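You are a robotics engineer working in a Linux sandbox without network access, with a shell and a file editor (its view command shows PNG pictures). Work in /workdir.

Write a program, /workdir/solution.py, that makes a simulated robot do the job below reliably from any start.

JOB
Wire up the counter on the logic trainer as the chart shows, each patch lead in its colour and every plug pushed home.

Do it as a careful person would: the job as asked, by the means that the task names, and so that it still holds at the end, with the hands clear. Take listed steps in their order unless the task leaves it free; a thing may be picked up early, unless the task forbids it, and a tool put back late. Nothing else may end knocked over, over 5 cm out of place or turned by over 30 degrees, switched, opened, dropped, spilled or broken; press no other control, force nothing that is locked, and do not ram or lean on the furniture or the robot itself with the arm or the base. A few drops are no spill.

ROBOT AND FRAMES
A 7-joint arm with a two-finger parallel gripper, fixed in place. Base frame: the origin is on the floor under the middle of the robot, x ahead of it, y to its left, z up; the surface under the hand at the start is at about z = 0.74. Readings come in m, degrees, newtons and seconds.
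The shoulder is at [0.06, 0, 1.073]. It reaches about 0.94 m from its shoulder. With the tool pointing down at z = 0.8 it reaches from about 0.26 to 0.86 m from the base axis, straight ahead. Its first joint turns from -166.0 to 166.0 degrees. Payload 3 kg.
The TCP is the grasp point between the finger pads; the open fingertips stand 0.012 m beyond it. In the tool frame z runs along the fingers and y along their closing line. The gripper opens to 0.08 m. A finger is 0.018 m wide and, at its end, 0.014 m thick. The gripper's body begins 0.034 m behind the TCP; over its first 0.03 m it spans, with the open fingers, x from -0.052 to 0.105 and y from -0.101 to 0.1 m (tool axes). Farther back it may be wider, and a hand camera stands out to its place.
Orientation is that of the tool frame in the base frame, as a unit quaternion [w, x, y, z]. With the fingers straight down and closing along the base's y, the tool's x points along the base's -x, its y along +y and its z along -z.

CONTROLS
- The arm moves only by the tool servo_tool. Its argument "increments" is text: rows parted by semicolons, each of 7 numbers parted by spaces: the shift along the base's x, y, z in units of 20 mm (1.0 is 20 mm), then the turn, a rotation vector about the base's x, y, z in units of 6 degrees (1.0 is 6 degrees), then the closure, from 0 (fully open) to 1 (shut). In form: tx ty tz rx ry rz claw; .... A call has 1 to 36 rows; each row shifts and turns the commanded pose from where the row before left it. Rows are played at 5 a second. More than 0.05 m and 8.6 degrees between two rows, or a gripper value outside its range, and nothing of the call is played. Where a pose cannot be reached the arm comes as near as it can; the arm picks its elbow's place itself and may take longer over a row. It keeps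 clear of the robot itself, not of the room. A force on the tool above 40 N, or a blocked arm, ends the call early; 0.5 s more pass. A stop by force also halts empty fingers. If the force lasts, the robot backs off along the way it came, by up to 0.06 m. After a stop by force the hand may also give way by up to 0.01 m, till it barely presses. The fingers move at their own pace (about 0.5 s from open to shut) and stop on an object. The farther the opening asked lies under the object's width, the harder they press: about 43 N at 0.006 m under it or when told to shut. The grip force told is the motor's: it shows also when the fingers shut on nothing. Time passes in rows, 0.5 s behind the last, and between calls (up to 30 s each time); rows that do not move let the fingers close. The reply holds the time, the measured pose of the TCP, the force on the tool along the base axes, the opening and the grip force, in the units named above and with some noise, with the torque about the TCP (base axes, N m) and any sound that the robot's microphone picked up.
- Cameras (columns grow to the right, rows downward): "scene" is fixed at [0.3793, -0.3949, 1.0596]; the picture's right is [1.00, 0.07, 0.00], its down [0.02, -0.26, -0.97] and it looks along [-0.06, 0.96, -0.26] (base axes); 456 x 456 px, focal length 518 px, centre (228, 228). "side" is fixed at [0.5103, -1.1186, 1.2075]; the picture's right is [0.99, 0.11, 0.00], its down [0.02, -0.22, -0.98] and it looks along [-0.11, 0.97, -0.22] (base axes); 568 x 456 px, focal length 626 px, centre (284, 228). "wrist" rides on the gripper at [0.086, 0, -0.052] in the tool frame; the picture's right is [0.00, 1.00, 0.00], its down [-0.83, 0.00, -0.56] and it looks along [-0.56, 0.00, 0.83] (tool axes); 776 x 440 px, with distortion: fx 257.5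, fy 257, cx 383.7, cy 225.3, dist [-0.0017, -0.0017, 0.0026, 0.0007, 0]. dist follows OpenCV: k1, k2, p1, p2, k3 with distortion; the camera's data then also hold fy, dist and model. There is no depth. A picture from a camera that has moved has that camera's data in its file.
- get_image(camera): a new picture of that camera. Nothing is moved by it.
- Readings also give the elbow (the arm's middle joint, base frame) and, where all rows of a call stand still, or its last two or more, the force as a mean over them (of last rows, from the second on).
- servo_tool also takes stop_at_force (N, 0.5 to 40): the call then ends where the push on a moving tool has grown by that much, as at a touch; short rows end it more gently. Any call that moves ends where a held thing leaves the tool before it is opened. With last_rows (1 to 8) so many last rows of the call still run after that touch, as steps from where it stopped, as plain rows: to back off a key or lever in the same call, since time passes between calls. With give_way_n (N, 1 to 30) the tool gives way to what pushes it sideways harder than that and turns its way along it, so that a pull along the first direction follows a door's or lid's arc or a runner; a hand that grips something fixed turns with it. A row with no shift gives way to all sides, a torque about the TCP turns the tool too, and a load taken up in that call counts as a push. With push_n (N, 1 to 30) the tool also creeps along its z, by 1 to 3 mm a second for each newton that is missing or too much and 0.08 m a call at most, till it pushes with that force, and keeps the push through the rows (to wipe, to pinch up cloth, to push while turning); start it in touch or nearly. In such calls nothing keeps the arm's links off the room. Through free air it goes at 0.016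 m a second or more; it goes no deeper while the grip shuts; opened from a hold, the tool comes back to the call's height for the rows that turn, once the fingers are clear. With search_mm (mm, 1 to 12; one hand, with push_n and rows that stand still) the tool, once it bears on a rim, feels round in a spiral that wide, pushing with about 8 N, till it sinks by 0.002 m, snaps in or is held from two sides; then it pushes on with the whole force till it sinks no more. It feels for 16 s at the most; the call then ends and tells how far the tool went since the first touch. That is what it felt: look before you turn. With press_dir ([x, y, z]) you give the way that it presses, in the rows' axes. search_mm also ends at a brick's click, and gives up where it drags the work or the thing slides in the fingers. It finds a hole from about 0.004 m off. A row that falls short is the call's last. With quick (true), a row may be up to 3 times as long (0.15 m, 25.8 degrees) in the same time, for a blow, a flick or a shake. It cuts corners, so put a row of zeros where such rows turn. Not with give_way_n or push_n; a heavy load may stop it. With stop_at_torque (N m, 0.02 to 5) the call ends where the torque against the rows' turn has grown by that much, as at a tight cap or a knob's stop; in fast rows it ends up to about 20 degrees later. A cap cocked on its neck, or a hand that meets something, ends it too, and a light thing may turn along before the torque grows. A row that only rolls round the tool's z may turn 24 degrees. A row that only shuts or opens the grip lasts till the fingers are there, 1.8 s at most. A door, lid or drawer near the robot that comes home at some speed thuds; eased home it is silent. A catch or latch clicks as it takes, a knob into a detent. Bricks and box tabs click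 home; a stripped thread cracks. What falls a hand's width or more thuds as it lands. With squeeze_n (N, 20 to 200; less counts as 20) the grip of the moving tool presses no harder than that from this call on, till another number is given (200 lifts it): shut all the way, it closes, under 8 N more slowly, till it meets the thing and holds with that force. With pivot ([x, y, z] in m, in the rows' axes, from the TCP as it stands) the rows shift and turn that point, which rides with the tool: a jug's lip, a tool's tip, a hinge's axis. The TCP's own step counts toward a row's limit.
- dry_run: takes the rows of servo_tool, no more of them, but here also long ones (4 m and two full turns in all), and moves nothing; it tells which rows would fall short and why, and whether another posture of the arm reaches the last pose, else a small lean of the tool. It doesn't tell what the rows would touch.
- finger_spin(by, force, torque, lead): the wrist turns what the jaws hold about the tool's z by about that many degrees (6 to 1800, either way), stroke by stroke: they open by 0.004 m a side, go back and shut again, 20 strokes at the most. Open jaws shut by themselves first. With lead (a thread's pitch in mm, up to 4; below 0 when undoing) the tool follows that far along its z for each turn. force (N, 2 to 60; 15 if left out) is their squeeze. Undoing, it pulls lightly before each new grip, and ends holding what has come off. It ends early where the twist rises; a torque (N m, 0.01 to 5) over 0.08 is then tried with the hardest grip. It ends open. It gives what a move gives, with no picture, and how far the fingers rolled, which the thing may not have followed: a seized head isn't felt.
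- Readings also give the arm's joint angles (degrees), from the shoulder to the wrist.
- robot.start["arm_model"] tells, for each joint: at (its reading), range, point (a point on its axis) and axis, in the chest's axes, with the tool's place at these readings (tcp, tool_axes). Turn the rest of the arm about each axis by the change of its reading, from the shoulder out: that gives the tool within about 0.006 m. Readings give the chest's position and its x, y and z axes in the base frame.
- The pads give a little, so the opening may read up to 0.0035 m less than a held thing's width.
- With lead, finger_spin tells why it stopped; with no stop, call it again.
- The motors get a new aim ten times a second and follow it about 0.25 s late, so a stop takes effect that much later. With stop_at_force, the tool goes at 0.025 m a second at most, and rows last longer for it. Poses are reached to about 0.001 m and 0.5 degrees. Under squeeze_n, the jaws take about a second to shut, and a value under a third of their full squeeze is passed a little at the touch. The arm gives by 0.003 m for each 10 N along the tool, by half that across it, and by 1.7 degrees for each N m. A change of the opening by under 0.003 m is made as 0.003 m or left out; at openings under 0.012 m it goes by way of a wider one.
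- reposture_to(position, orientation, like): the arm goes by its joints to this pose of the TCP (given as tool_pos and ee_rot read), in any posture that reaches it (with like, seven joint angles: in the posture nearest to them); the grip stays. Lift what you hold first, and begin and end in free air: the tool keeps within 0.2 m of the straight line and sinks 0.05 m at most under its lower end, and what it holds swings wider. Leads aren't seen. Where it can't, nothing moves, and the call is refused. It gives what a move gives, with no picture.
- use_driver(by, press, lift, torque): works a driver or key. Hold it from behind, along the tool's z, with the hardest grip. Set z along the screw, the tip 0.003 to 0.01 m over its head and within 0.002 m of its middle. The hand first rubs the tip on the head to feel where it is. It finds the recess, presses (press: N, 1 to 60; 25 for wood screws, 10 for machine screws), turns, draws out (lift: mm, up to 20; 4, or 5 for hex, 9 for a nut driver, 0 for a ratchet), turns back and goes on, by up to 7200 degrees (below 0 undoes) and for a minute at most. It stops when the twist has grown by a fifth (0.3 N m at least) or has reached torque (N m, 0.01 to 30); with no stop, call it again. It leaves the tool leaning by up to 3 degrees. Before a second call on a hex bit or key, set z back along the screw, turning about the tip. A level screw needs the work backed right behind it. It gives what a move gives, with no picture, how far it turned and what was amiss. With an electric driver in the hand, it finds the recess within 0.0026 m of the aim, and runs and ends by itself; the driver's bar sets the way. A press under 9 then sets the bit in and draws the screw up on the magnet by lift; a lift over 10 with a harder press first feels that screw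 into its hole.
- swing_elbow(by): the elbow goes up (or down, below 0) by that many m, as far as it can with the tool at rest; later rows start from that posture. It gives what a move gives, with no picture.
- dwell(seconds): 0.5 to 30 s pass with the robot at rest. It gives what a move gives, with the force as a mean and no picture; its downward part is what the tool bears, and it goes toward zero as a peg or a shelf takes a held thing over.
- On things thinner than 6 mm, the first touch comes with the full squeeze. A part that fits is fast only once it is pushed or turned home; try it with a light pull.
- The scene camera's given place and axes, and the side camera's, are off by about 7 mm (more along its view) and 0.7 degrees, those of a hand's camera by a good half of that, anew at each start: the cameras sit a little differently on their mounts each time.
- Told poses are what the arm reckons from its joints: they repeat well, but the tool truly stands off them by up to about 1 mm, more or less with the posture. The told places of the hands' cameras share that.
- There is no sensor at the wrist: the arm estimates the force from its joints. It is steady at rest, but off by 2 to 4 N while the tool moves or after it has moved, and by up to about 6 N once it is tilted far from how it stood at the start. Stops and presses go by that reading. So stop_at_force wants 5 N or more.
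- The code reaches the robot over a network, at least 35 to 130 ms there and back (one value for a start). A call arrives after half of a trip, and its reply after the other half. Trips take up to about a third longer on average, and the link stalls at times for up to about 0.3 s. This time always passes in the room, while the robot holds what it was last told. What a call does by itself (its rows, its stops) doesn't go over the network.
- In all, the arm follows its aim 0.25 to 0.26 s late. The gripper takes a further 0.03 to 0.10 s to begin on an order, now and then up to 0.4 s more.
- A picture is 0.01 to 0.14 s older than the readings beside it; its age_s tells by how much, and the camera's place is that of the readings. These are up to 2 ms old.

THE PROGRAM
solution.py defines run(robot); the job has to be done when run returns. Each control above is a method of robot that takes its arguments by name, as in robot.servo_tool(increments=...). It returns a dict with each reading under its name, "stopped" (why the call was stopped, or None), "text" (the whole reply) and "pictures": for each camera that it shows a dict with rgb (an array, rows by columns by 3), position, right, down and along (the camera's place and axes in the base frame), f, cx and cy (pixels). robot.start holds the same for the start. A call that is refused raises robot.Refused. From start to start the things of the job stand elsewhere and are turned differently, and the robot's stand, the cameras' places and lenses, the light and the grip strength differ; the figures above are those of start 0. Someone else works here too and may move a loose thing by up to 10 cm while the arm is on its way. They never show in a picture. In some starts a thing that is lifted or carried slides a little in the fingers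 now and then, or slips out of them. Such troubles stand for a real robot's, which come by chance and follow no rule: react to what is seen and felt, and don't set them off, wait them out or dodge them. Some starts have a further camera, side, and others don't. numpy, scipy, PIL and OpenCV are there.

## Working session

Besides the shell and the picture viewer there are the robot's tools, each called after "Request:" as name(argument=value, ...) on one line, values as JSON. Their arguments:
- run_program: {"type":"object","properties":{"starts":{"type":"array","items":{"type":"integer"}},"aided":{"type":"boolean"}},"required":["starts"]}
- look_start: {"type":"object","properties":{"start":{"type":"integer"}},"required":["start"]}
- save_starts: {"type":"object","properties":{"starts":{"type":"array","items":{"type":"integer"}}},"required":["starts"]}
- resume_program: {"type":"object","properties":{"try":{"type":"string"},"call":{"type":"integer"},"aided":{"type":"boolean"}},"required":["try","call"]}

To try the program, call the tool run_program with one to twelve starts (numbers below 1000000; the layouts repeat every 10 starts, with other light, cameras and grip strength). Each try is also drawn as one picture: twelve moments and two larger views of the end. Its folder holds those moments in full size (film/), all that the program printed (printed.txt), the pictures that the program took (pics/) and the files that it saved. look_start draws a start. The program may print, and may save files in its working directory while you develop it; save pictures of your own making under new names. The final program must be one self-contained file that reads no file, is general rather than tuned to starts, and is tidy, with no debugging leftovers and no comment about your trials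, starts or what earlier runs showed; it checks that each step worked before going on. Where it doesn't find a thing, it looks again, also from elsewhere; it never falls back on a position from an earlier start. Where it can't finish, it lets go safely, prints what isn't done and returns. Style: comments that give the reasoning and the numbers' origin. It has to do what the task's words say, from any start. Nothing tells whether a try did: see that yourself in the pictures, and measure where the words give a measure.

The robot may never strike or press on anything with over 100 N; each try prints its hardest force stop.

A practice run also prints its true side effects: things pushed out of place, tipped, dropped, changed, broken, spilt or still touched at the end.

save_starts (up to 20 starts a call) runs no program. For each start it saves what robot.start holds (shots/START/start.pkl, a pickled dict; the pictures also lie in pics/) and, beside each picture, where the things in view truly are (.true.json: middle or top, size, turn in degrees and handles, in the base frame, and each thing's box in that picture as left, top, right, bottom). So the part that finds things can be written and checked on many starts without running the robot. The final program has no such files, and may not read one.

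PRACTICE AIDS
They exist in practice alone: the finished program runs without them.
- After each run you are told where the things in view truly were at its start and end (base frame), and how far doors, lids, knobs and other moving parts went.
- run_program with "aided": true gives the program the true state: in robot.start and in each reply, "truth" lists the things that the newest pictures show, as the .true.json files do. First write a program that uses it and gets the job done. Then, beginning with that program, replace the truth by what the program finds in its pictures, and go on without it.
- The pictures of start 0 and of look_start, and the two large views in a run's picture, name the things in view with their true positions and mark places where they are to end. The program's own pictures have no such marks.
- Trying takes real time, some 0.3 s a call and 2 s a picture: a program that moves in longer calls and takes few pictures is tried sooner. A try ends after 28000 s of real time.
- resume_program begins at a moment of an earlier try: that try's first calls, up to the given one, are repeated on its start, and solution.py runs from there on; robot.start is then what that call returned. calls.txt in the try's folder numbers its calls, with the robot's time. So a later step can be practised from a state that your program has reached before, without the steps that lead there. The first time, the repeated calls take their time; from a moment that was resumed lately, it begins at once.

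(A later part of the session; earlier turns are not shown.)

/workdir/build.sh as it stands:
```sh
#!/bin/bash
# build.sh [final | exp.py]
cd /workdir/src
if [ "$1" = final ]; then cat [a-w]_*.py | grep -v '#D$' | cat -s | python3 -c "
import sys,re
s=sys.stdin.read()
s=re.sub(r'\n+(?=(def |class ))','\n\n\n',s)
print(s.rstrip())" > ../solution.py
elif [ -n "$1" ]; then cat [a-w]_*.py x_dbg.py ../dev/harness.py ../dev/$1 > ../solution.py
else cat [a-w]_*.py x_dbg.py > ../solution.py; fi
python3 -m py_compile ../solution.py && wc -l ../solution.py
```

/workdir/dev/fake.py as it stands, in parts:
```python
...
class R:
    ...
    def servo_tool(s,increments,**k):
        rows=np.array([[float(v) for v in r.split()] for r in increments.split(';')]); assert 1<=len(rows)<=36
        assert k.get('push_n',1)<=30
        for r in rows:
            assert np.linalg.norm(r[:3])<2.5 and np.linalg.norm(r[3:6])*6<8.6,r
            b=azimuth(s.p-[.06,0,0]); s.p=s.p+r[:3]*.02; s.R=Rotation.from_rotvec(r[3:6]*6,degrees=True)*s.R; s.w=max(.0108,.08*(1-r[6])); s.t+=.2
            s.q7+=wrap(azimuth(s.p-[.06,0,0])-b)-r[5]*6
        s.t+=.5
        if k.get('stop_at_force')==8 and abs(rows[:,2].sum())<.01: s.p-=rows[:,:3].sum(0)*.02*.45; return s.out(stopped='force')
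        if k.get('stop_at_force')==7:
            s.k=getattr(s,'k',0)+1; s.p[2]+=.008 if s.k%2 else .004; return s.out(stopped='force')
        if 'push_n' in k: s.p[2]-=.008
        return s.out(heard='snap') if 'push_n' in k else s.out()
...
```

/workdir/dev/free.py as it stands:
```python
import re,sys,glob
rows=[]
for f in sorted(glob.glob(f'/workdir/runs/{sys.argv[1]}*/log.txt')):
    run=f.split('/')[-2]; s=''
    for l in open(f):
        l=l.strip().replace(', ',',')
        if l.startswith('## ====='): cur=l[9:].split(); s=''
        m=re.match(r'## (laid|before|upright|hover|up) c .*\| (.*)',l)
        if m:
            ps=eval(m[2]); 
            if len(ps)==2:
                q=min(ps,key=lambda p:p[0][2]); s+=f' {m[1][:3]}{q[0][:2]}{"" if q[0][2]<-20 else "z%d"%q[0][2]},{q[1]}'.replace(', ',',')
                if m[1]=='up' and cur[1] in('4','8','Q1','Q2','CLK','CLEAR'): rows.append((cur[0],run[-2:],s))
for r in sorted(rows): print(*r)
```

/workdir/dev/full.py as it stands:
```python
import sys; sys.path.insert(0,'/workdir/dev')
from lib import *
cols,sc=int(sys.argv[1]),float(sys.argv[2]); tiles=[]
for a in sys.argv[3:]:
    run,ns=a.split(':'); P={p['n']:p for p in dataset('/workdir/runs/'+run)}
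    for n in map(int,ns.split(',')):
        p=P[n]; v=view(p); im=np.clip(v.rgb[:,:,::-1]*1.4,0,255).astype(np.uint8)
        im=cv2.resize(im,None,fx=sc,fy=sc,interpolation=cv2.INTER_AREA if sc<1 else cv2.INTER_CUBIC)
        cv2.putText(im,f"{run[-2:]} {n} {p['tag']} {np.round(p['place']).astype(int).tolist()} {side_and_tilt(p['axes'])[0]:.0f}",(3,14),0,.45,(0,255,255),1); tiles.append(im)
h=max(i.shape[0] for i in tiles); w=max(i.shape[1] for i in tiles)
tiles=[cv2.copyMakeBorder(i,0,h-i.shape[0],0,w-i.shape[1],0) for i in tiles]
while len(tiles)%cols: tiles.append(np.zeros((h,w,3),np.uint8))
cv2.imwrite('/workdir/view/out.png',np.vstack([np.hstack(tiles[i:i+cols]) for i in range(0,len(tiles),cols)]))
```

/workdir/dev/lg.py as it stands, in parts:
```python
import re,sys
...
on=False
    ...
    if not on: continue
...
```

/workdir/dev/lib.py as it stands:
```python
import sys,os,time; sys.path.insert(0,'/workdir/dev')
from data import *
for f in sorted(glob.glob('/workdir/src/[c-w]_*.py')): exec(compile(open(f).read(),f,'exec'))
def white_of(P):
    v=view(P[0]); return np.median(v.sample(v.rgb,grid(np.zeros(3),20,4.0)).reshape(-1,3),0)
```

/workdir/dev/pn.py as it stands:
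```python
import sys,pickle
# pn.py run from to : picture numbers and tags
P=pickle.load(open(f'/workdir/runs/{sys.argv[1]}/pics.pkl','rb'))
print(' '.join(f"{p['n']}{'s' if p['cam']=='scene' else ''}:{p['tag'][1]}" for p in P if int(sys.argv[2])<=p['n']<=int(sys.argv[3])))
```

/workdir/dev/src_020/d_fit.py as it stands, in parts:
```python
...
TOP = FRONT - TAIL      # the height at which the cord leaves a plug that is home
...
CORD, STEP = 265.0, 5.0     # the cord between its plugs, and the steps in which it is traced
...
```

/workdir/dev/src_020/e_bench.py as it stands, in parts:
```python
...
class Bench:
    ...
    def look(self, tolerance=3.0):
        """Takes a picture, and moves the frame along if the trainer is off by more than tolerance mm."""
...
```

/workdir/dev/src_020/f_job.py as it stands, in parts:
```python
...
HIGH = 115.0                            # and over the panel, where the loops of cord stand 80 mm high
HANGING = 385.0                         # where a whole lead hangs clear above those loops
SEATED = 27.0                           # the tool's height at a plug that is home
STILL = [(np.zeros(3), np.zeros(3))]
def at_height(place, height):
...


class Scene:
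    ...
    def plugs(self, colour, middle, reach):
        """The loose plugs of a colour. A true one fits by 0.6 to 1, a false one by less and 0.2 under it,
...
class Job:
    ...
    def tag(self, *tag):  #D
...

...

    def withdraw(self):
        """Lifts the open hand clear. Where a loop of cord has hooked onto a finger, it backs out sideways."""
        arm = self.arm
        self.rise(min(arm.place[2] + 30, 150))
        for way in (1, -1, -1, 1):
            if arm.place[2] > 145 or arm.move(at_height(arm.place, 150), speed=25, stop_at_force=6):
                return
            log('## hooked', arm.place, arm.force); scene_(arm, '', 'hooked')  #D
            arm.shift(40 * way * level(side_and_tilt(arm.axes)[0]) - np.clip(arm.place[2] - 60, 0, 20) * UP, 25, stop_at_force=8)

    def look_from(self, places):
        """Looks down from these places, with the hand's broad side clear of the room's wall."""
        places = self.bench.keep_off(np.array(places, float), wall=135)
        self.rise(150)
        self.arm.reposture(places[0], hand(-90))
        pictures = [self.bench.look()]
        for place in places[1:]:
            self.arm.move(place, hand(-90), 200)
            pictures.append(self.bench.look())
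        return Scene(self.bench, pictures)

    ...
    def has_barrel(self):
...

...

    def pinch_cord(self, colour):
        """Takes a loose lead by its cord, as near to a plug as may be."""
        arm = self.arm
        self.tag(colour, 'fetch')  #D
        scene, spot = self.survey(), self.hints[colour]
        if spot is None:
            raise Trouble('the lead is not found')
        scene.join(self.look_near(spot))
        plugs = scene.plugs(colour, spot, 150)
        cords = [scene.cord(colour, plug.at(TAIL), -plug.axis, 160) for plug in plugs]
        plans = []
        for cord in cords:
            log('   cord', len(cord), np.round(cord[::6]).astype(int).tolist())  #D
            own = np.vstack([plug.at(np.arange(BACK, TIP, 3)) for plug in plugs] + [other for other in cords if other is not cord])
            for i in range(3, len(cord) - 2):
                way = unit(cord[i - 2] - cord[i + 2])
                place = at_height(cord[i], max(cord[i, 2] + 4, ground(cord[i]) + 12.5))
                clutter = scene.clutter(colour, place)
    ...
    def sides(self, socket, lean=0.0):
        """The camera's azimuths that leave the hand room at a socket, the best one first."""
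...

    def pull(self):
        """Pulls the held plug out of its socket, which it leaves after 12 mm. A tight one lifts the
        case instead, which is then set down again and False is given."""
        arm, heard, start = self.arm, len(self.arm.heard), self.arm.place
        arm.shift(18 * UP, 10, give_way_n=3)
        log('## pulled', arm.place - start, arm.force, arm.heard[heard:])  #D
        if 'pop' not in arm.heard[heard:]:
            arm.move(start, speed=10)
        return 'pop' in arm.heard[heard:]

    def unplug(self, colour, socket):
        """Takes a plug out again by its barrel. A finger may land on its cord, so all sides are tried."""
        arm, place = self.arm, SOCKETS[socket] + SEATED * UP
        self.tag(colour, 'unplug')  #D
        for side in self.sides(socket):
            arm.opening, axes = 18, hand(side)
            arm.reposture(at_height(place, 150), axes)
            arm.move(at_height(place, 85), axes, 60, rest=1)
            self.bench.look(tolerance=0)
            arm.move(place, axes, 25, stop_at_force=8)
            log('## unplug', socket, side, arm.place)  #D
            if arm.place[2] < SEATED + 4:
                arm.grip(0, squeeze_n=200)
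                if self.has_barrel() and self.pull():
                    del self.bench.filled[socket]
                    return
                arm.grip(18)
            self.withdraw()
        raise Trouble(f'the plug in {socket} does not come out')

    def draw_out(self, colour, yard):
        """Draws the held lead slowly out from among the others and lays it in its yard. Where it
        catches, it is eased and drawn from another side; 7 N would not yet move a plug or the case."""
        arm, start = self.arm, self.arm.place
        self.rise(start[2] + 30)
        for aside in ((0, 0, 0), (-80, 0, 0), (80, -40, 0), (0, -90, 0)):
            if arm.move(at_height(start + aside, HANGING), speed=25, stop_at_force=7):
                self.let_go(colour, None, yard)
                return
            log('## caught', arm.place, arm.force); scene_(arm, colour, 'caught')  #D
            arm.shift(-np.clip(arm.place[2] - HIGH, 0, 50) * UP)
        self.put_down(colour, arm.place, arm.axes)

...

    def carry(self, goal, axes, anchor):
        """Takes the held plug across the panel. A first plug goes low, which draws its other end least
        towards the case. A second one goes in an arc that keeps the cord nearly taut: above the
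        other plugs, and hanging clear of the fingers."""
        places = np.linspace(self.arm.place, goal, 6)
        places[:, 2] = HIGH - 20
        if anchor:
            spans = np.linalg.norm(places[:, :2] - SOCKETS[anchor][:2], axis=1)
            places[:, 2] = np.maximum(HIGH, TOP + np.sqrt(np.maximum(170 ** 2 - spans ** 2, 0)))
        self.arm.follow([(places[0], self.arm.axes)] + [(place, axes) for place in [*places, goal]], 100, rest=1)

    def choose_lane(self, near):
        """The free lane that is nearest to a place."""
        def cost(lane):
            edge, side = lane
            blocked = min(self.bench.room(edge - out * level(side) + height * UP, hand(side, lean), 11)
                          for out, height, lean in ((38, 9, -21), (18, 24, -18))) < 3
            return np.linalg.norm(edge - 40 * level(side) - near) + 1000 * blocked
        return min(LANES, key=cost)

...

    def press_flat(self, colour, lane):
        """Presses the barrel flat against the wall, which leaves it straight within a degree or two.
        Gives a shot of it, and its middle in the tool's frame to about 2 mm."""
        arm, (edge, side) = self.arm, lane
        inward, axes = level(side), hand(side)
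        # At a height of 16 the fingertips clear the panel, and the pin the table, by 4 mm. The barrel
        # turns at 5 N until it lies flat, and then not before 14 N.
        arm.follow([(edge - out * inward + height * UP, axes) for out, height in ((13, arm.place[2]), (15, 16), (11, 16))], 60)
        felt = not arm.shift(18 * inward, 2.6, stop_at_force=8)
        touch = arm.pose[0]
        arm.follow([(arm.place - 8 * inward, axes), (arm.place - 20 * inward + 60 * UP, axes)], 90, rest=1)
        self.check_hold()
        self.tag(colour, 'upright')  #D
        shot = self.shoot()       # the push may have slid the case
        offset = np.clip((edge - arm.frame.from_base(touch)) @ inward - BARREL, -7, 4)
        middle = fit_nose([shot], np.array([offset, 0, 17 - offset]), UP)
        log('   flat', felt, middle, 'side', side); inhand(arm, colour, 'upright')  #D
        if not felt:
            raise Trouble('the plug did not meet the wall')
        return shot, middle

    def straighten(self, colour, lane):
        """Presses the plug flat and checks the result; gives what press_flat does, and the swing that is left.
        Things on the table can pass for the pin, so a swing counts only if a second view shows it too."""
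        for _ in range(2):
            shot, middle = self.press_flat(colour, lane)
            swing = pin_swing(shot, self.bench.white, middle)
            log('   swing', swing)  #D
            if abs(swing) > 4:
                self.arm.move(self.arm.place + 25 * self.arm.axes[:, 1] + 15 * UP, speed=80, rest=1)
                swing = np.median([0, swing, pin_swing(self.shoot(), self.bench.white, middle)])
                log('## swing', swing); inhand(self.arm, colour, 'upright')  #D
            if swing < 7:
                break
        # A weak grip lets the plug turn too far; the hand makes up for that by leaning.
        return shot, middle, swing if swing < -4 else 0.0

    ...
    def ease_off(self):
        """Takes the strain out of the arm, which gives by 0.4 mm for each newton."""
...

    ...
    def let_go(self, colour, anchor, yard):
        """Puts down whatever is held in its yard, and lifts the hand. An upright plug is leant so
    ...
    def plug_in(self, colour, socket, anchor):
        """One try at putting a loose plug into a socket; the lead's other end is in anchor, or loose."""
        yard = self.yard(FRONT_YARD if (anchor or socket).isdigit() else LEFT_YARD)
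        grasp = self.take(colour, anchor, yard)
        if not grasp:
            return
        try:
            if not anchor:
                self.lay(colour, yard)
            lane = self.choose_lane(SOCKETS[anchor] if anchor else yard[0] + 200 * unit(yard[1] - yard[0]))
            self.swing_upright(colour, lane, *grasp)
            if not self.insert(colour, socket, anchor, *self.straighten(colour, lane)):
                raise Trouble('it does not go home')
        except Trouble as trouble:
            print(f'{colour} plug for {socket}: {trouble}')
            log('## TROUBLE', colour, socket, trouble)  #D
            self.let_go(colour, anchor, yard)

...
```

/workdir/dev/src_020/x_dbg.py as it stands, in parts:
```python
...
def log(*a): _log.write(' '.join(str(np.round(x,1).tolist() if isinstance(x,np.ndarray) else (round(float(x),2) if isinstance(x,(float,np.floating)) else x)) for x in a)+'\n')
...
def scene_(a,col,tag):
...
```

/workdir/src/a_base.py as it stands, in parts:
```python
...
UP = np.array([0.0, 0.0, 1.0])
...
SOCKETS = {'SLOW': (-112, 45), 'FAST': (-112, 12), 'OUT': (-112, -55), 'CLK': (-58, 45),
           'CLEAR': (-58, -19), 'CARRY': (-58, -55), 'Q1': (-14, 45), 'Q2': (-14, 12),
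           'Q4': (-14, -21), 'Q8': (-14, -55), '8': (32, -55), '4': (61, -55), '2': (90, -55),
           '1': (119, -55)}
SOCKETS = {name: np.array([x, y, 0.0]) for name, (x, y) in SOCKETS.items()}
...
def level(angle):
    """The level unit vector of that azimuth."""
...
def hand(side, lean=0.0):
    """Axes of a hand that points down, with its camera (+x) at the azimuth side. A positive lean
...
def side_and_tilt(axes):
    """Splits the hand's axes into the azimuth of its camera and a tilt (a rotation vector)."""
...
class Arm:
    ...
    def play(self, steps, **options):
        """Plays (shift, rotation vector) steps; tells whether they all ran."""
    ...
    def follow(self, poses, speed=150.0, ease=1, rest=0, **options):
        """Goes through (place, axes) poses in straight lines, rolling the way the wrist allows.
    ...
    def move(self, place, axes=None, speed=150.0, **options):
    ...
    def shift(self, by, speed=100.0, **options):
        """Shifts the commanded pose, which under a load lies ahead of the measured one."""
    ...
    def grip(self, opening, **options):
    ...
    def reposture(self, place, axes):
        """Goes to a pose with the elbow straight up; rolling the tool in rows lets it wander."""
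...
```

View /workdir/view/out.png

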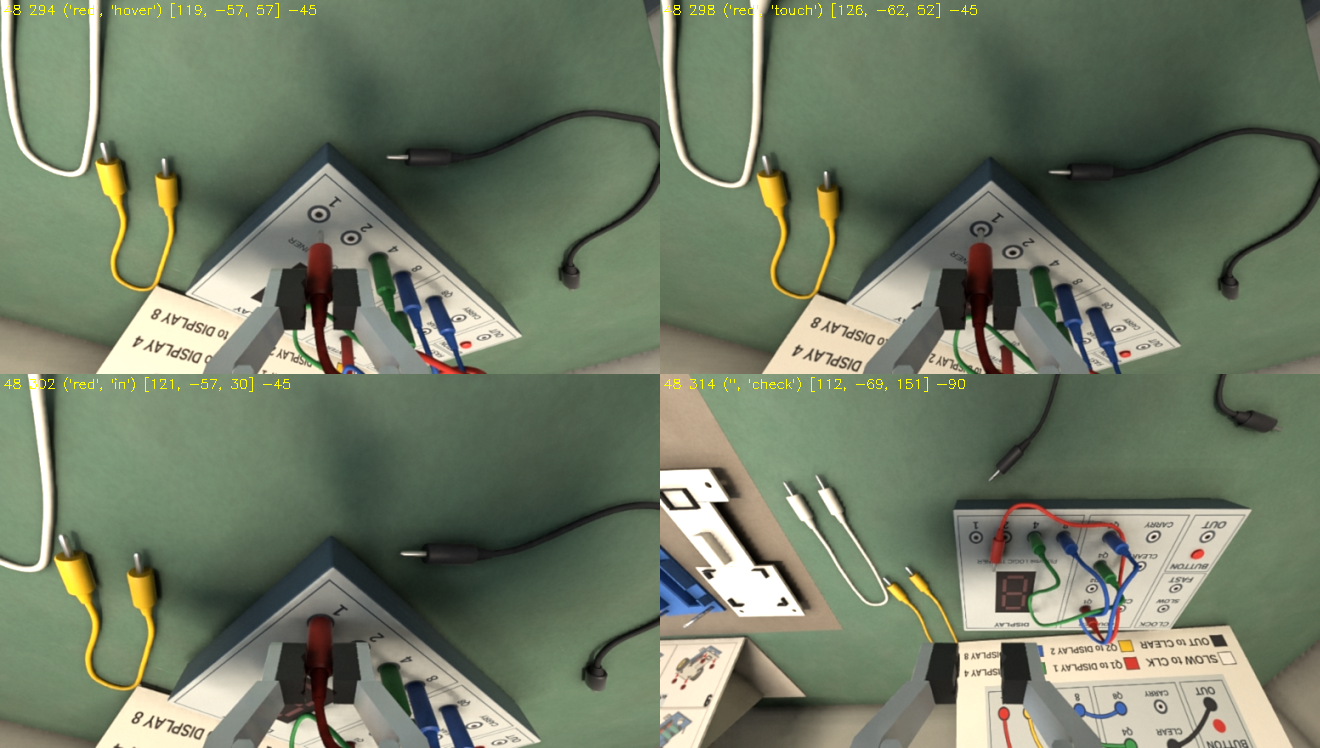

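```bash
cd /workdir; python3 dev/lg.py 020_start53 '===== blue 8 0' 62 | cut -c1-190 | grep -vE 'felt|pushed|sprang|seen |flat|swing|touch' ; echo ...; python3 dev/lg.py 020_start53 '===== red Q1 0' 32 | cut -c1-190| grep -vE 'felt|pushed|sprang|seen |flat|touch'; python3 dev/free.py 020
```

```text
## ===== blue 8 0
   plugs blue [(0.98,[-1,-166,-29],161,-1),(0.96,[10,-133,-27],162,-2)]
   plugs blue [(1.01,[-1,-167,-29],162,2),(1,[10,-132,-28],161,1)]
## grasp [8.4,-169.8,-20.5] 2.0 162.0 0.0 24 -10 crowd 0
## table c [25.1,34.5,82.9] tilt 90 | [([10,-133,-28],162,0)]
## hang not seen
## laid not seen
## before not seen
## upright not seen
## hover not seen
## in snap not seen
## up c [-115.6,160.7,243.2] tilt 16 | [([66,-250,-93],-49,74)]
## ===== blue Q8 1
   plugs blue [(0.5,[28,-61,27],74,79),(0.39,[38,-48,11],51,20),(0.31,[42,-235,-21],-64,21)]
   plugs blue []
   plugs red [(0.95,[-205,-70,-27],-115,-2),(0.95,[-237,-54,-28],-116,-1),(0.39,[-225,-5,-29],148,0)]
   plugs yellow [(0.91,[265,-76,-28],-111,-4),(0.9,[231,-64,-28],-111,-3)]
   plugs white [(0.84,[279,64,-26],-125,-3),(0.82,[308,44,-26],-124,-4),(0.49,[368,-11,-19],-95,-5)]
   plugs black [(0.72,[-199,14,-26],-99,-6),(0.69,[-234,21,-26],-96,-6),(0.31,[352,-122,-24],-96,-6)]
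## TROUBLE blue no loose plug is found
   plugs blue []
   plugs red [(0.96,[-205,-70,-28],-116,0),(0.95,[-237,-54,-27],-116,-1),(0.39,[-224,-5,-29],148,0)]
   plugs yellow [(0.91,[265,-76,-28],-111,-4),(0.89,[231,-63,-28],-111,-3)]
   plugs white [(0.84,[279,64,-26],-125,-3),(0.81,[308,44,-26],-124,-5),(0.47,[368,-11,-20],-96,-5)]
   plugs black [(0.73,[-199,15,-26],-99,-5),(0.66,[-234,21,-26],-97,-6)]
   plugs blue []
   plugs red [(0.95,[-205,-70,-27],-114,-4),(0.94,[-237,-55,-28],-116,-1),(0.38,[-225,-5,-29],148,0)]
   plugs yellow [(0.91,[265,-76,-28],-111,-4),(0.9,[231,-63,-28],-110,-3)]
   plugs white [(0.84,[279,64,-26],-125,-3),(0.83,[308,43,-26],-124,-5),(0.49,[369,-11,-21],-100,-8)]
   plugs black [(0.73,[-199,14,-27],-99,-5),(0.66,[-234,22,-26],-95,-6)]
## TROUBLE blue no loose plug is found
## unplug 8 45 [32.5,-55.6,27.6]
## pulled [-0.3,0.8,17.7] [-1.6,-3.6,-0.7] pop
## caught [32.9,-54.8,146.8] [-0.7,-2.3,0.4]
## caught not seen
## hang not seen
## laid not seen
## put not seen
## ===== blue 8 2
   plugs blue [(0.99,[-24,-148,-29],31,2),(0.97,[-133,-172,-24],-106,9),(0.42,[-104,-89,-14],175,54)]
   plugs blue [(1,[-133,-173,-23],-109,14),(0.36,[-109,-104,-11],-145,46)]
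## grasp [-130.1,-164,-13.4] 0.52 -109.0 0.0 24 -10 crowd 0
## table not seen
## hang not seen
## laid not seen
## before c [8.2,0.8,12.4] tilt 73 | [([100,-124,58],84,17)]
## upright c [-5.3,0.1,20.8] tilt 1 | [([101,-110,55],78,89)]
## hover not seen
...
## ===== red Q1 0
   plugs red [(0.97,[-237,-54,-28],-116,1),(0.96,[-205,-70,-28],-114,3),(0.4,[-230,-6,-29],-21,0)]
   plugs red [(1.01,[-237,-54,-27],-116,1),(0.99,[-205,-70,-28],-114,2),(0.43,[-207,-77,-11],-108,77)]
## grasp [-200.7,-61.1,-20.5] 1.59 -114.0 0.0 24 -10 crowd 0
## table c [25.4,0.6,81.9] tilt 90 | [([-237,-55,-28],-115,0),([-205,-71,-28],-115,0)]
## hang c [9.8,0.2,6.2] tilt 90 | [([-307,-123,122],-38,59),([-308,-76,378],47,0)]
## laid c [9.8,0.3,6] tilt 90 | [([-280,-105,-25],-21,18),([-203,36,143],47,0)]
## before c [9.5,1.3,6.1] tilt 90 | [([-282,-115,-25],-141,18),([-178,13,64],0,0)]
## upright c [-6.3,1.2,18.5] tilt 16 | [([-279,-134,-25],-100,17),([-166,12,57],-11,74)]
   swing -17.27
## swing -17.27
## upright c [-6.2,1.2,18.4] tilt 16 | [([-278,-134,-25],-41,17),([-167,-13,72],-11,74)]
## hover c [-6.8,0.5,18.7] tilt 16 | [([-163,-49,-25],34,18),([-17,45,35],-11,89)]
## in snap c [-3.5,1,10.3] tilt 17 | [([-164,-49,-25],51,18),([-15,45,11],0,90)]
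## up c [-42.5,-2.5,132.1] tilt 16 | [([-164,-49,-25],51,18),([-14,44,11],-12,89)]
## ===== red 1 1
   plugs red [(0.95,[-164,-49,-25],-113,17),(0.38,[-122,-42,17],38,43),(0.33,[-118,-44,19],113,50)]
## TROUBLE red the plug lies too near to something
   plugs red [(0.95,[-164,-49,-25],-112,19),(0.4,[-10,51,13],75,-17),(0.31,[-116,-48,20],69,53)]
## TROUBLE red the plug lies too near to something
## unplug Q1 0 [-13.7,44.1,27.3]
## pulled [0.2,0.5,18.2] [-2.2,-1.4,-0.8] pop
## hang c [-1.3,0.2,15.7] tilt 1 | [([-284,-101,150],29,56),([-315,-84,369],35,89)]
## laid c [-0.4,0,15.8] tilt 1 | [([-262,-59,-25],63,18),([-210,30,134],35,89)]
black 46  lai[-303,-112],-112 bef[-301,-105],-85 upr[-304,-80],-118 hov[-242,-48],-148 up[-240,-46],-134
black 47  lai[-339,-112],-132 bef[-342,-112],-159 upr[-336,-104],-145 hov[-261,-66],-161 up[-262,-65],-180
black 48  lai[-336,-102],-142 bef[-328,-75],-114 upr[-321,-40],-140 hov[-243,-13],-162 up[-238,-12],-149
black 53  lai[-332,-88],-145 bef[-326,-86],-123 upr[-320,-31],-150 hov[-228,-15],-179 up[-227,-25],-165
black 54  lai[-309,-96],-113 bef[-340,-103],-118 upr[-315,-70],-141 hov[-223,-41],-150 up[-232,-36],-163
green 46  lai[-163,-140],175 bef[-75,-165],163 upr[-33,-186],-179 upr[-27,-183],-172 hov[-41,-181],-163 up[-54,-181],-169
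green 47  lai[-161,-137],175 bef[-76,-162],164 upr[-23,-184],-177 hov[-23,-176],-156 up[-38,-176],-169
green 48  lai[-163,-154],-175 bef[-149,-175],-177 upr[-107,-187],-176 hov[-85,-169],-141 up[-84,-171],-122
green 53  lai[-164,-137],177 bef[-74,-163],163 upr[-27,-184],-176 upr[-6,-181],-169 upr[-8,-181],180 upr[-7,-177],-169 hov[-21,-175],-161 up[-52,-174],-170
green 54  lai[-163,-150],-179 bef[-149,-173],-178 upr[-97,-197],-173 hov[-83,-182],-139 up[-81,-183],-118
red 46  lai[-323,-39],-145 bef[-316,-32],-129 upr[-310,-28],-129 hov[-207,10],-166 up[-191,15],-140
red 47  lai[-336,-114],-128 bef[-334,-108],-108 upr[-327,-81],-129 hov[-213,-52],-149 up[-212,-53],-139
red 48  lai[-228,-59],-132 bef[-228,-61],-86 upr[-226,-59],-138 hov[-157,-22],-142 up[-159,-21],-141
red 48  lai[-328,-113],-168 bef[-340,-107],168 upr[-349,-106],-178 hov[-211,-39],-178 up[-217,-36],172
red 53  lai[-280,-105],-21 bef[-282,-115],-141 upr[-279,-134],-100 upr[-278,-134],-41 hov[-163,-49],34 up[-164,-49],51
red 53  lai[-310,-37],152 bef[-308,-31],160 upr[-292,-16],139 hov[-174,41],116 up[-171,41],130
red 54  lai[-335,-118],-128 bef[-331,-111],-108 upr[-325,-85],-127 hov[-212,-23],-149 up[-210,-24],-139
white 46  lai[-345,-105],-136 bef[-358,-102],-154 upr[-364,-90],-147 hov[-234,-46],-160 up[-233,-43],-174
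white 47  lai[-345,-110],-134 bef[-344,-145],-112 upr[-300,-119],-120 hov[-228,-52],-137 up[-227,-51],-126
white 48  lai[-343,-103],-135 bef[-356,-101],-151 upr[-364,-90],-143 hov[-259,-35],-157 up[-260,-33],-173
white 53  lai[-324,-109],-126 bef[-322,-105],-105 upr[-319,-84],-126 hov[-242,-43],-145 up[-241,-42],-134
white 54  lai[-334,-114],-130 bef[-332,-109],-108 upr[-321,-83],-129 hov[-239,-29],-145 up[-238,-30],-134
yellow 46  lai[-335,-116],-129 bef[-332,-110],-111 upr[-322,-84],-129 hov[-214,-38],-157 up[-213,-38],-148
yellow 47  lai[-346,-108],-137 bef[-343,-103],-114 upr[-331,-84],-131 hov[-220,-43],-157 up[-219,-44],-147
yellow 48  lai[-339,-97],-133 bef[-419,-81],-153 upr[-381,-49],-161 hov[-229,-12],-173 up[-228,-11],177
yellow 53  lai[-336,-116],-134 bef[-342,-119],-135 upr[-316,-126],-72 hov[-202,-79],-61 up[-201,-80],-38
yellow 54  lai[-339,-108],-120 bef[-329,-106],-86 upr[-307,-77],-111 hov[-211,-30],-137 up[-204,-29],-123
```

```bash
cd /workdir; for s in 46 47 48 53 54; do grep -h '^## frame' runs/020_start$s/log.txt | sed 's/.*edges//'; grep -E '^## =====|lane' runs/020_start$s/log.txt | sed 's/.*lane//; s/## ===== //' | head -8 | tr '\n' ' '; echo; done; python3 dev/lg.py 020_start53 'caught' 3 m | cut -c1-250;  grep -B2 '## caught \[' runs/020_start53/log.txt | cut -c1-400; python3 dev/lg.py 020_start53 '===== blue Q8 3' 16; python3 dev/ins.py 020; python3 dev/pn.py 020_start53 110 300
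```

```text
 [[103.0, 148.0, 274.0], [284.0, 582.0, 416.0], [243.0, 211.0, 78.0]]
green 4 0  [100.0, -85.0, 0.0] green Q4 1  [100.0, -85.0, 0.0] blue 8 0  [100.0, -85.0, 0.0] blue Q8 1  [100.0, -85.0, 0.0] 
 [[128.0, 113.0, 270.0], [300.0, 600.0, 458.0], [239.0, 255.0, 98.0]]
green 4 0  [100.0, -85.0, 0.0] green Q4 1  [100.0, -85.0, 0.0] blue 8 0  [100.0, -85.0, 0.0] blue Q8 1  [100.0, -85.0, 0.0] 
 [[123.0, 148.0, 285.0], [290.0, 590.0, 434.0], [251.0, 238.0, 95.0]]
green 4 0  [100.0, -85.0, 0.0] green Q4 1  [100.0, -85.0, 0.0] blue 8 0  [100.0, -85.0, 0.0] blue Q8 1  [100.0, -85.0, 0.0] 
 [[128.0, 150.0, 289.0], [291.0, 591.0, 447.0], [222.0, 234.0, 78.0]]
green 4 0  [100.0, -85.0, 0.0] green Q4 1  [100.0, -85.0, 0.0] blue 8 0  [100.0, -85.0, 0.0] blue Q8 1 blue 8 2 
 [[152.0, 128.0, 290.0], [280.0, 578.0, 446.0], [211.0, 247.0, 80.0]]
green 4 0  [100.0, -85.0, 0.0] green Q4 1  [100.0, -85.0, 0.0] blue 8 0  [100.0, -85.0, 0.0] blue Q8 1  [100.0, -85.0, 0.0] 
## caught [32.9,-54.8,146.8] [-0.7,-2.3,0.4]
## caught not seen
  225 serv 447.2 [32.7,-54.7,114.8] 45 0 F [-0.9,-2.6,-0.4] w 10.9
  222 serv 442.4 [32.2, -55.4, 75.2] 45 1 F [-1.2, -2.1, 0.4] w 10.9 q [62, 23, 3, 123, -3, 34, -114] 1187s  
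  223 serv 446.2 [32.9, -54.8, 146.8] 45 0 F [-0.7, -2.3, 0.4] w 10.9 q [60, 15, 5, 123, -3, 42, -115] 1197s {'stop_at_force': 7} {'stopped': "stopped in row 16: the force on the tool changed by as much as was asked; the commanded pose now lies on the row's line, as far along as the tool got", 'stopped in row 16': "the force on the tool changed by as much as was asked; the commanded pose now lies 
## caught [32.9, -54.8, 146.8] [-0.7, -2.3, 0.4]
## ===== blue Q8 3
   plugs blue [(0.91,[-29,-131,-26],-77,-9),(0.47,[39,-44,9],-130,17),(0.31,[-45,-93,-8],36,56)]
   plugs blue [(0.54,[-26,-130,-11],148,67),(0.44,[-32,-126,-28],-133,0),(0.35,[-44,-89,-11],11,30)]
## TROUBLE blue the plug is not as it seemed
   plugs blue [(0.93,[-29,-129,-26],-122,-10),(0.54,[-20,-87,-15],5,44)]
   plugs blue [(1,[-30,-130,-28],-127,7),(0.45,[-31,-136,-13],-158,58)]
## grasp [-24.1,-122.3,-19.4] 1.44 -127.0 0.0 24 -10 crowd 0
## table not seen
   seen 0.62 prior 82.68 beta 98.68 c [5.7,0,0.1] lane [100,-85,0]
## before c [76.2,-68.1,58.6] tilt 0 | [([32,-56,11],0,90)]
   flat False [-7,-1.8,22.7] side 90
## upright c [41,-68.1,64.7] tilt 1 | [([33,-55,11],34,89)]
## TROUBLE blue Q8 the plug did not meet the wall
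## put not seen
## ===== blue Q8 4
   plugs blue [(0.97,[-115,-169,-26],-140,16),(0.54,[25,-63,24],-89,82),(0.54,[26,-61,23],50,9)]
110:hover 114:touch 119:in 125s:up 127:find 129:find 131:find 133:near 135:near 142s:hang 145s:laid 147:before 154:upright 156:hover 160:touch 165:in 171s:up 173:find 175:find 177:find 179:find 181:find 183:find 185:find 187:find 189:find 192:find 194:find 196:find 198:find 200:find 202:find 204:find 206:find 208:find 210:find 212:find 214:find 218:unplug 224s:caught 230s:hang 232s:laid 238s:put 240:check 242:check 244:check 246:find 248:find 250:find 252:near 254:near 261s:hang 263s:laid 265:before 272:upright 274:hover 278:touch 283:in 289s:up 291:find 293:find 295:find 297:near 299:near
```

```bash
cd /workdir; python3 dev/pn.py 020_start53 300 345; python3 dev/lg.py 020_start53 'grasp \[-24.1' 22 m | cut -c1-150; python3 dev/full.py 2 0.85 020_start53:299,$(python3 dev/pn.py 020_start53 300 345 | tr ' ' '\n' | grep -E 'near|before|upright' | tail -3 | cut -d: -f1 | tr '\n' ',' | sed 's/,$//')
```

```text
304:find 306:find 308:find 310:near 312:near 318:before 325:upright 333s:put 335:find 337:find 339:find 341:near 343:near
## grasp [-24.1,-122.3,-19.4] 1.44 -127.0 0.0 24 -10 crowd 0
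## table not seen
  313 serv 598.1 [-24.5,-121.4,-5.7] -127 0 F [-1.7,-0.9,0.5] w 23.8
  314 serv 599.2 [-24,-122.8,-19.8] -127 0 F [-2.1,-2.9,0.4] w 23.8 {'stop_at_force': 8}
  315 serv 600.4 [-23.8,-122.9,-19.8] -127 0 F [-2,-3,0.3] w 11.3 {'squeeze_n': 20}
  316 serv 601.9 [-24.3,-122.9,70.5] -122 0 F [-1.5,-1.5,-1.1] w 11.3
  317 serv 608.0 [99.8,-132.7,70.2] 90 0 F [-2.6,-2.2,0.5] w 10.9
   seen 0.62 prior 82.68 beta 98.68 c [5.7,0,0.1] lane [100,-85,0]
## before c [76.2,-68.1,58.6] tilt 0 | [([32,-56,11],0,90)]
  319 serv 610.2 [100.2,-119.9,-5.6] 90 23 F [-0.2,-2.3,0.2] w 10.9
  320 serv 614.5 [99.5,-83.1,24.5] 90 0 F [-0.7,-4.2,0.2] w 10.9
  321 serv 615.3 [99.6,-83.1,24.4] 90 0 F [-0.6,-3.9,0.2] w 10.9 {'squeeze_n': 200}
  322 serv 616.6 [100.5,-96.3,16.3] 90 0 F [0.5,-2.8,-1.3] w 10.9
  323 serv 624.2 [100.8,-76.4,16.3] 90 0 F [-1.2,-3.1,-0.1] w 10.9 {'stop_at_force': 8}
  324 serv 626.0 [100.7,-96.4,76.4] 90 0 F [-0.3,-1.5,-2.3] w 10.9
   flat False [-7,-1.8,22.7] side 90
## upright c [41,-68.1,64.7] tilt 1 | [([33,-55,11],34,89)]
## TROUBLE blue Q8 the plug did not meet the wall
  326 serv 633.9 [100.8,-95.9,183.1] -142 0 F [-1,-1.3,-1] w 11.3
  327 serv 638.1 [-128.7,-173.9,113.9] -142 0 F [-0.9,-3.1,-1.7] w 11.3
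  328 serv 640.4 [-130.3,-173.1,33.9] -143 30 F [-1.5,-1.9,-2.2] w 11.3
  329 serv 644.0 [-130.2,-172.9,-17.6] -143 30 F [-0.6,-2.5,-1.1] w 11.3 {'stop_at_force': 6} {'stopped': "stopped in row 13: the force on the tool ch
```

View /workdir/view/out.png

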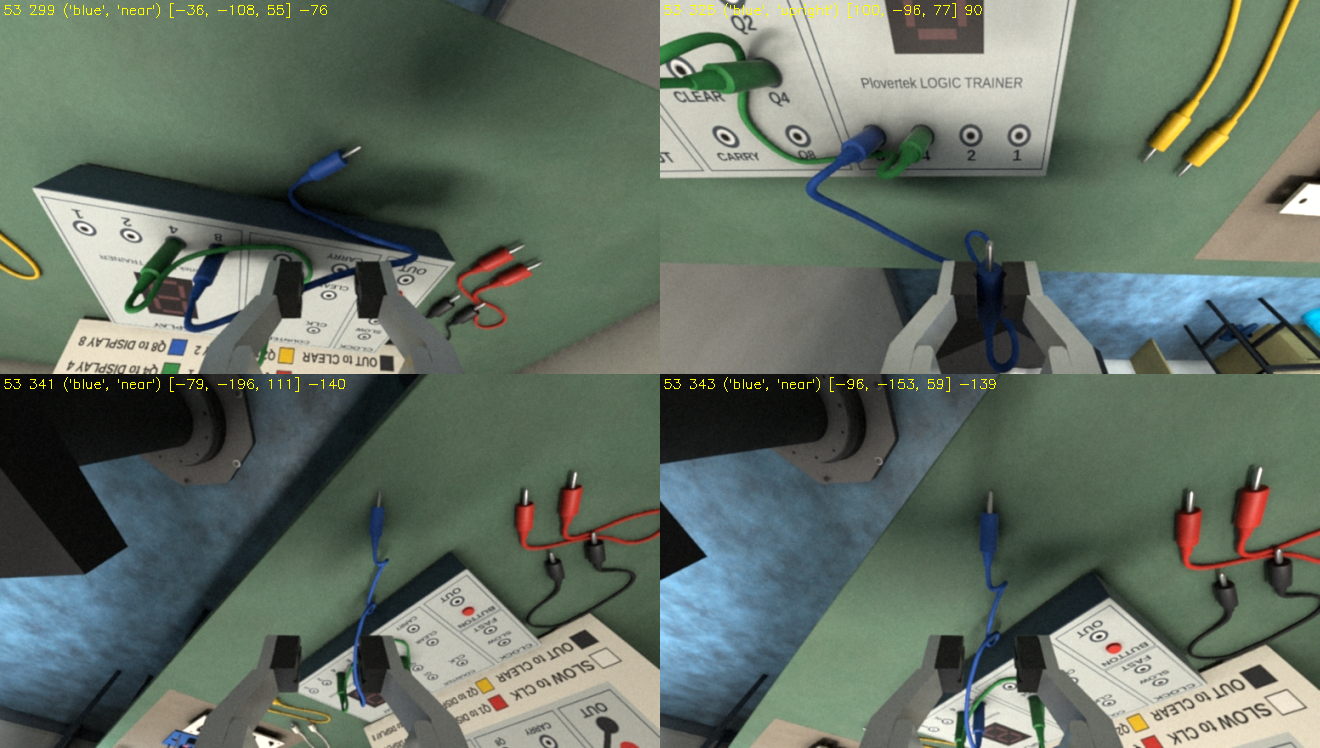

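```bash
cd /workdir; python3 dev/lg.py 020_start48 '===== red 1 2' 16 | cut -c1-150; python3 dev/pn.py 020_start48 330 356;  python3 dev/full.py 2 0.85 020_start48:334,336
```

```text
## ===== red 1 2
   plugs red [(0.87,[98,-42,6],82,0),(0.33,[39,-79,10],160,-7),(0.32,[74,-87,4],-16,13)]
   plugs yellow [(0.81,[197,21,-28],-64,-4),(0.78,[229,37,-28],-63,-2),(0.32,[173,83,-29],104,0)]
   plugs white [(0.87,[270,-85,-27],-80,-1),(0.83,[305,-79,-27],-80,-1),(0.53,[372,64,-21],83,5)]
   plugs black [(0.87,[-129,-151,-28],168,-3),(0.83,[88,-120,-28],44,-2)]
   plugs red [(0.96,[98,-41,6],81,-3),(0.35,[-27,57,12],136,28),(0.35,[-5,-65,6],166,10)]
   plugs red [(1,[98,-42,5],81,2),(0.31,[83,-85,6],17,-10),(0.3,[83,-90,-3],-115,31)]
## TROUBLE red the plug is not as it seemed
   plugs red [(0.98,[98,-41,6],81,-3),(0.36,[-28,57,12],136,26),(0.35,[37,-79,10],160,-5)]
   plugs red [(1,[98,-42,5],81,2)]
## TROUBLE red the plug is not as it seemed
## unplug Q1 0 [-16.1,45.7,27.4]
## pulled [1.8,-1.3,9.4] [0.4,-3.6,-16.6]
## trainer slid [0.9,1.7,0] -0.78 0.71
## unplug Q1 45 [-15.4,46.7,26]
## pulled [0.1,-2.3,10.8] [0.7,-2.9,-15.5]
330:find 332:find 334:near 336:near 341:find 343:find 345:find 347:near 349:near 355:unplug
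```

View /workdir/view/out.png

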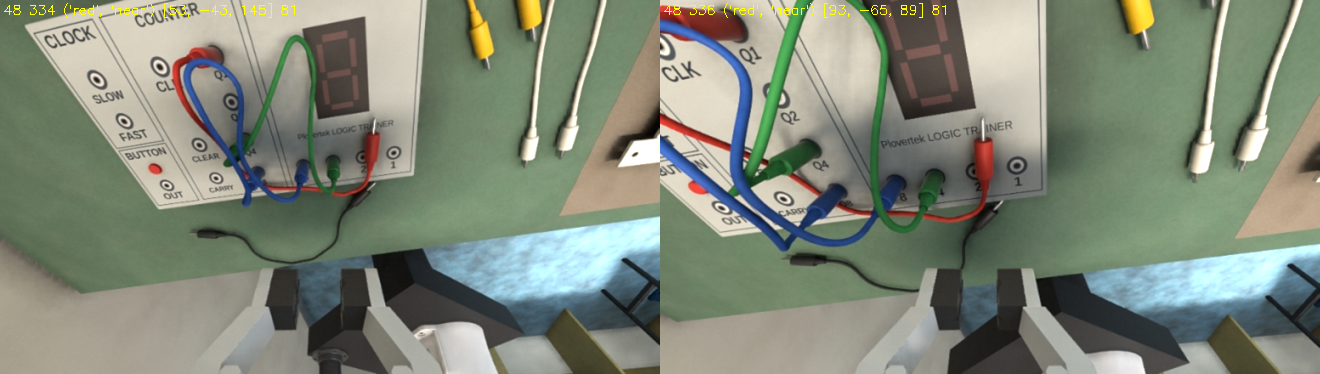

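```bash
cd /workdir; python3 - <<'E'
f='src/f_job.py'; s=open(f).read()
def sub(a,b):
    global s
    assert s.count(a)==1,(a,s.count(a)); s=s.replace(a,b)
def between(a,b,new):
    global s
    i=s.index(a); j=s.index(b,i); s=s[:i]+new+s[j:]
between("    def withdraw(self):","    def look_from",'''    def withdraw(self):
        """Lifts the open hand clear. Where a loop of cord hooks onto a finger, the hand backs out
        sideways before it could lift the case (12 N), and False is given."""
        arm = self.arm
        for tries, way in enumerate((1, -1, -1, 1)):
            if arm.place[2] > 145 or arm.move(at_height(arm.place, 150), speed=25, stop_at_force=9):
                return tries == 0
            log('## hooked', arm.place, arm.force); scene_(arm, '', 'hooked')  #D
            arm.shift(-np.clip(arm.place[2] - 40, 0, 20) * UP, 40)
            arm.shift(40 * way * level(side_and_tilt(arm.axes)[0]), 25, stop_at_force=7)
        return False

''')
sub('''    def pinch_cord(self, colour):
        """Takes a loose lead by its cord, as near to a plug as may be."""''','''    def pinch_cord(self, colour, length):
        """Takes a lead by its cord, as near to a loose plug as may be and within length of it."""''')
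sub("-plug.axis, 160) for plug","-plug.axis, length + 2 * STEP) for plug")
between("    def pull(self):","    def draw_out",'''    def pull(self):
        """Pulls the held plug out of its socket, which it leaves after 11 mm. A tight one lifts the
        case instead; if it has not yielded to that weight in three seconds, False is given."""
        arm, heard, start = self.arm, len(self.arm.heard), self.arm.place
        arm.play([(2 * UP, np.zeros(3))] * 9 + STILL * 15, give_way_n=3)
        log('## pulled', arm.place - start, arm.force, arm.heard[heard:])  #D
        if 'pop' not in arm.heard[heard:]:
            arm.shift(-18 * UP, 10)
        return 'pop' in arm.heard[heard:]

    def press_again(self):
        """Pushes a held plug home that a tug may have raised in its socket, and lets go of it."""
        self.arm.play(STILL * 10, push_n=29, give_way_n=3, press_dir=[0, 0, -1])
        self.ease_off()
        self.arm.grip(18)
        return self.withdraw()

    def regrip(self, socket, deed):
        """Grips a plug in its socket by the barrel and does a deed with it; tells whether that worked.
        A finger may land on the cord, so side after side is tried."""
        arm, place = self.arm, SOCKETS[socket] + SEATED * UP
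        self.tag(self.bench.filled[socket], 'unplug')  #D
        for side in self.sides(socket):
            arm.opening, axes = 18, hand(side)
            arm.reposture(at_height(place, 150), axes)
            arm.move(at_height(place, 85), axes, 60, rest=1)
            self.bench.look(tolerance=0)
            arm.move(place, axes, 25, stop_at_force=8)
            log('## unplug', deed.__name__, socket, side, arm.place)  #D
            if arm.place[2] < SEATED + 4:
                arm.grip(0, squeeze_n=200)
                if self.has_barrel() and deed():
                    return True
                arm.grip(18)
            self.withdraw()
        return False

''')
sub("SEATED = 27.0 ","SEATED = 28.0 ")
between("    def carry(self","    def choose_lane",'''    def carry(self, goal, axes, anchor):
        """Takes the held plug across the panel. A first plug goes low, which draws its other end least
        towards the case. A second one goes in an arc over the first that keeps the cord nearly taut,
        so that it hangs clear of the fingers and does not wind round the other plugs."""
        places = np.linspace(self.arm.place, goal, 2)
        places[:, 2] = HIGH - 20
        if anchor:
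            places = np.vstack([np.linspace(places[0], SOCKETS[anchor], 4), np.linspace(SOCKETS[anchor], goal, 4)[1:]])
            spans = np.linalg.norm(places[:, :2] - SOCKETS[anchor][:2], axis=1)
            places[:, 2] = np.maximum(HIGH, TOP + np.sqrt(np.maximum(180 ** 2 - spans ** 2, 0)))
        self.arm.follow([(places[0], self.arm.axes)] + [(place, axes) for place in [*places, goal]], 100, rest=1)

''')
sub("def press_flat(self, colour, lane):","def press_flat(self, colour, lane, force):")
sub("2.6, stop_at_force=8)","2.6, stop_at_force=force)")
sub("""        for _ in range(2):
            shot, middle = self.press_flat(colour, lane)""","""        for force in (8, 10):
            shot, middle = self.press_flat(colour, lane, force)""")
sub("""            if swing < 7:
                break
        # A weak grip lets the plug turn too far; the hand makes up for that by leaning.
        return shot, middle, swing if swing < -4 else 0.0""","""            if swing < 5:
                break
        # A weak grip lets the plug turn too far, a strong one too little. The hand makes up for that by
        # leaning, but not so far forward that the camera would meet the plugs.
        return shot, middle, swing if abs(swing) > 4 and swing < 12 else 0.0""")
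sub("""        arm.grip(18)
        self.withdraw()
        scene_(arm, colour, 'up')  #D""","""        arm.grip(18)
        if not self.withdraw() and 'pop' not in arm.heard[heard:]:
            self.regrip(socket, self.press_again)
        scene_(arm, colour, 'up')  #D""")
sub("""            if anchor:
                self.unplug(colour, anchor)
            else:
                self.pinch_cord(colour)
            self.draw_out(colour, yard)
""","""            if not anchor:
                self.pinch_cord(colour, 150)
                self.draw_out(colour, yard)
            elif self.regrip(anchor, self.pull):
                del self.bench.filled[anchor]
                self.draw_out(colour, yard)
            else:       # pinched near its plug, the cord has the same reach as with the plug in the hand
                self.pinch_cord(colour, 40)
                self.let_go(colour, anchor, yard)
""")
open(f,'w').write(s)
E
./build.sh; sed -i "s/k.get('stop_at_force')==8 and/k.get('stop_at_force') in (8,10) and/" dev/fake.py; python3 dev/fake.py;  grep -cE 'TROUBLE' /tmp/fk/log.txt; tail -2 /tmp/fk/log.txt; cp -r src dev/src_021
```

```text
1377 ../solution.py
0
  566 serv 967.5 [110.0, -70.0, 150.0] -90 0 F [0.0, 0.0, 0.0] w 18.0 q [0, 0, 0, 0, 0, 0, 12] 17s  
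## END 12
```

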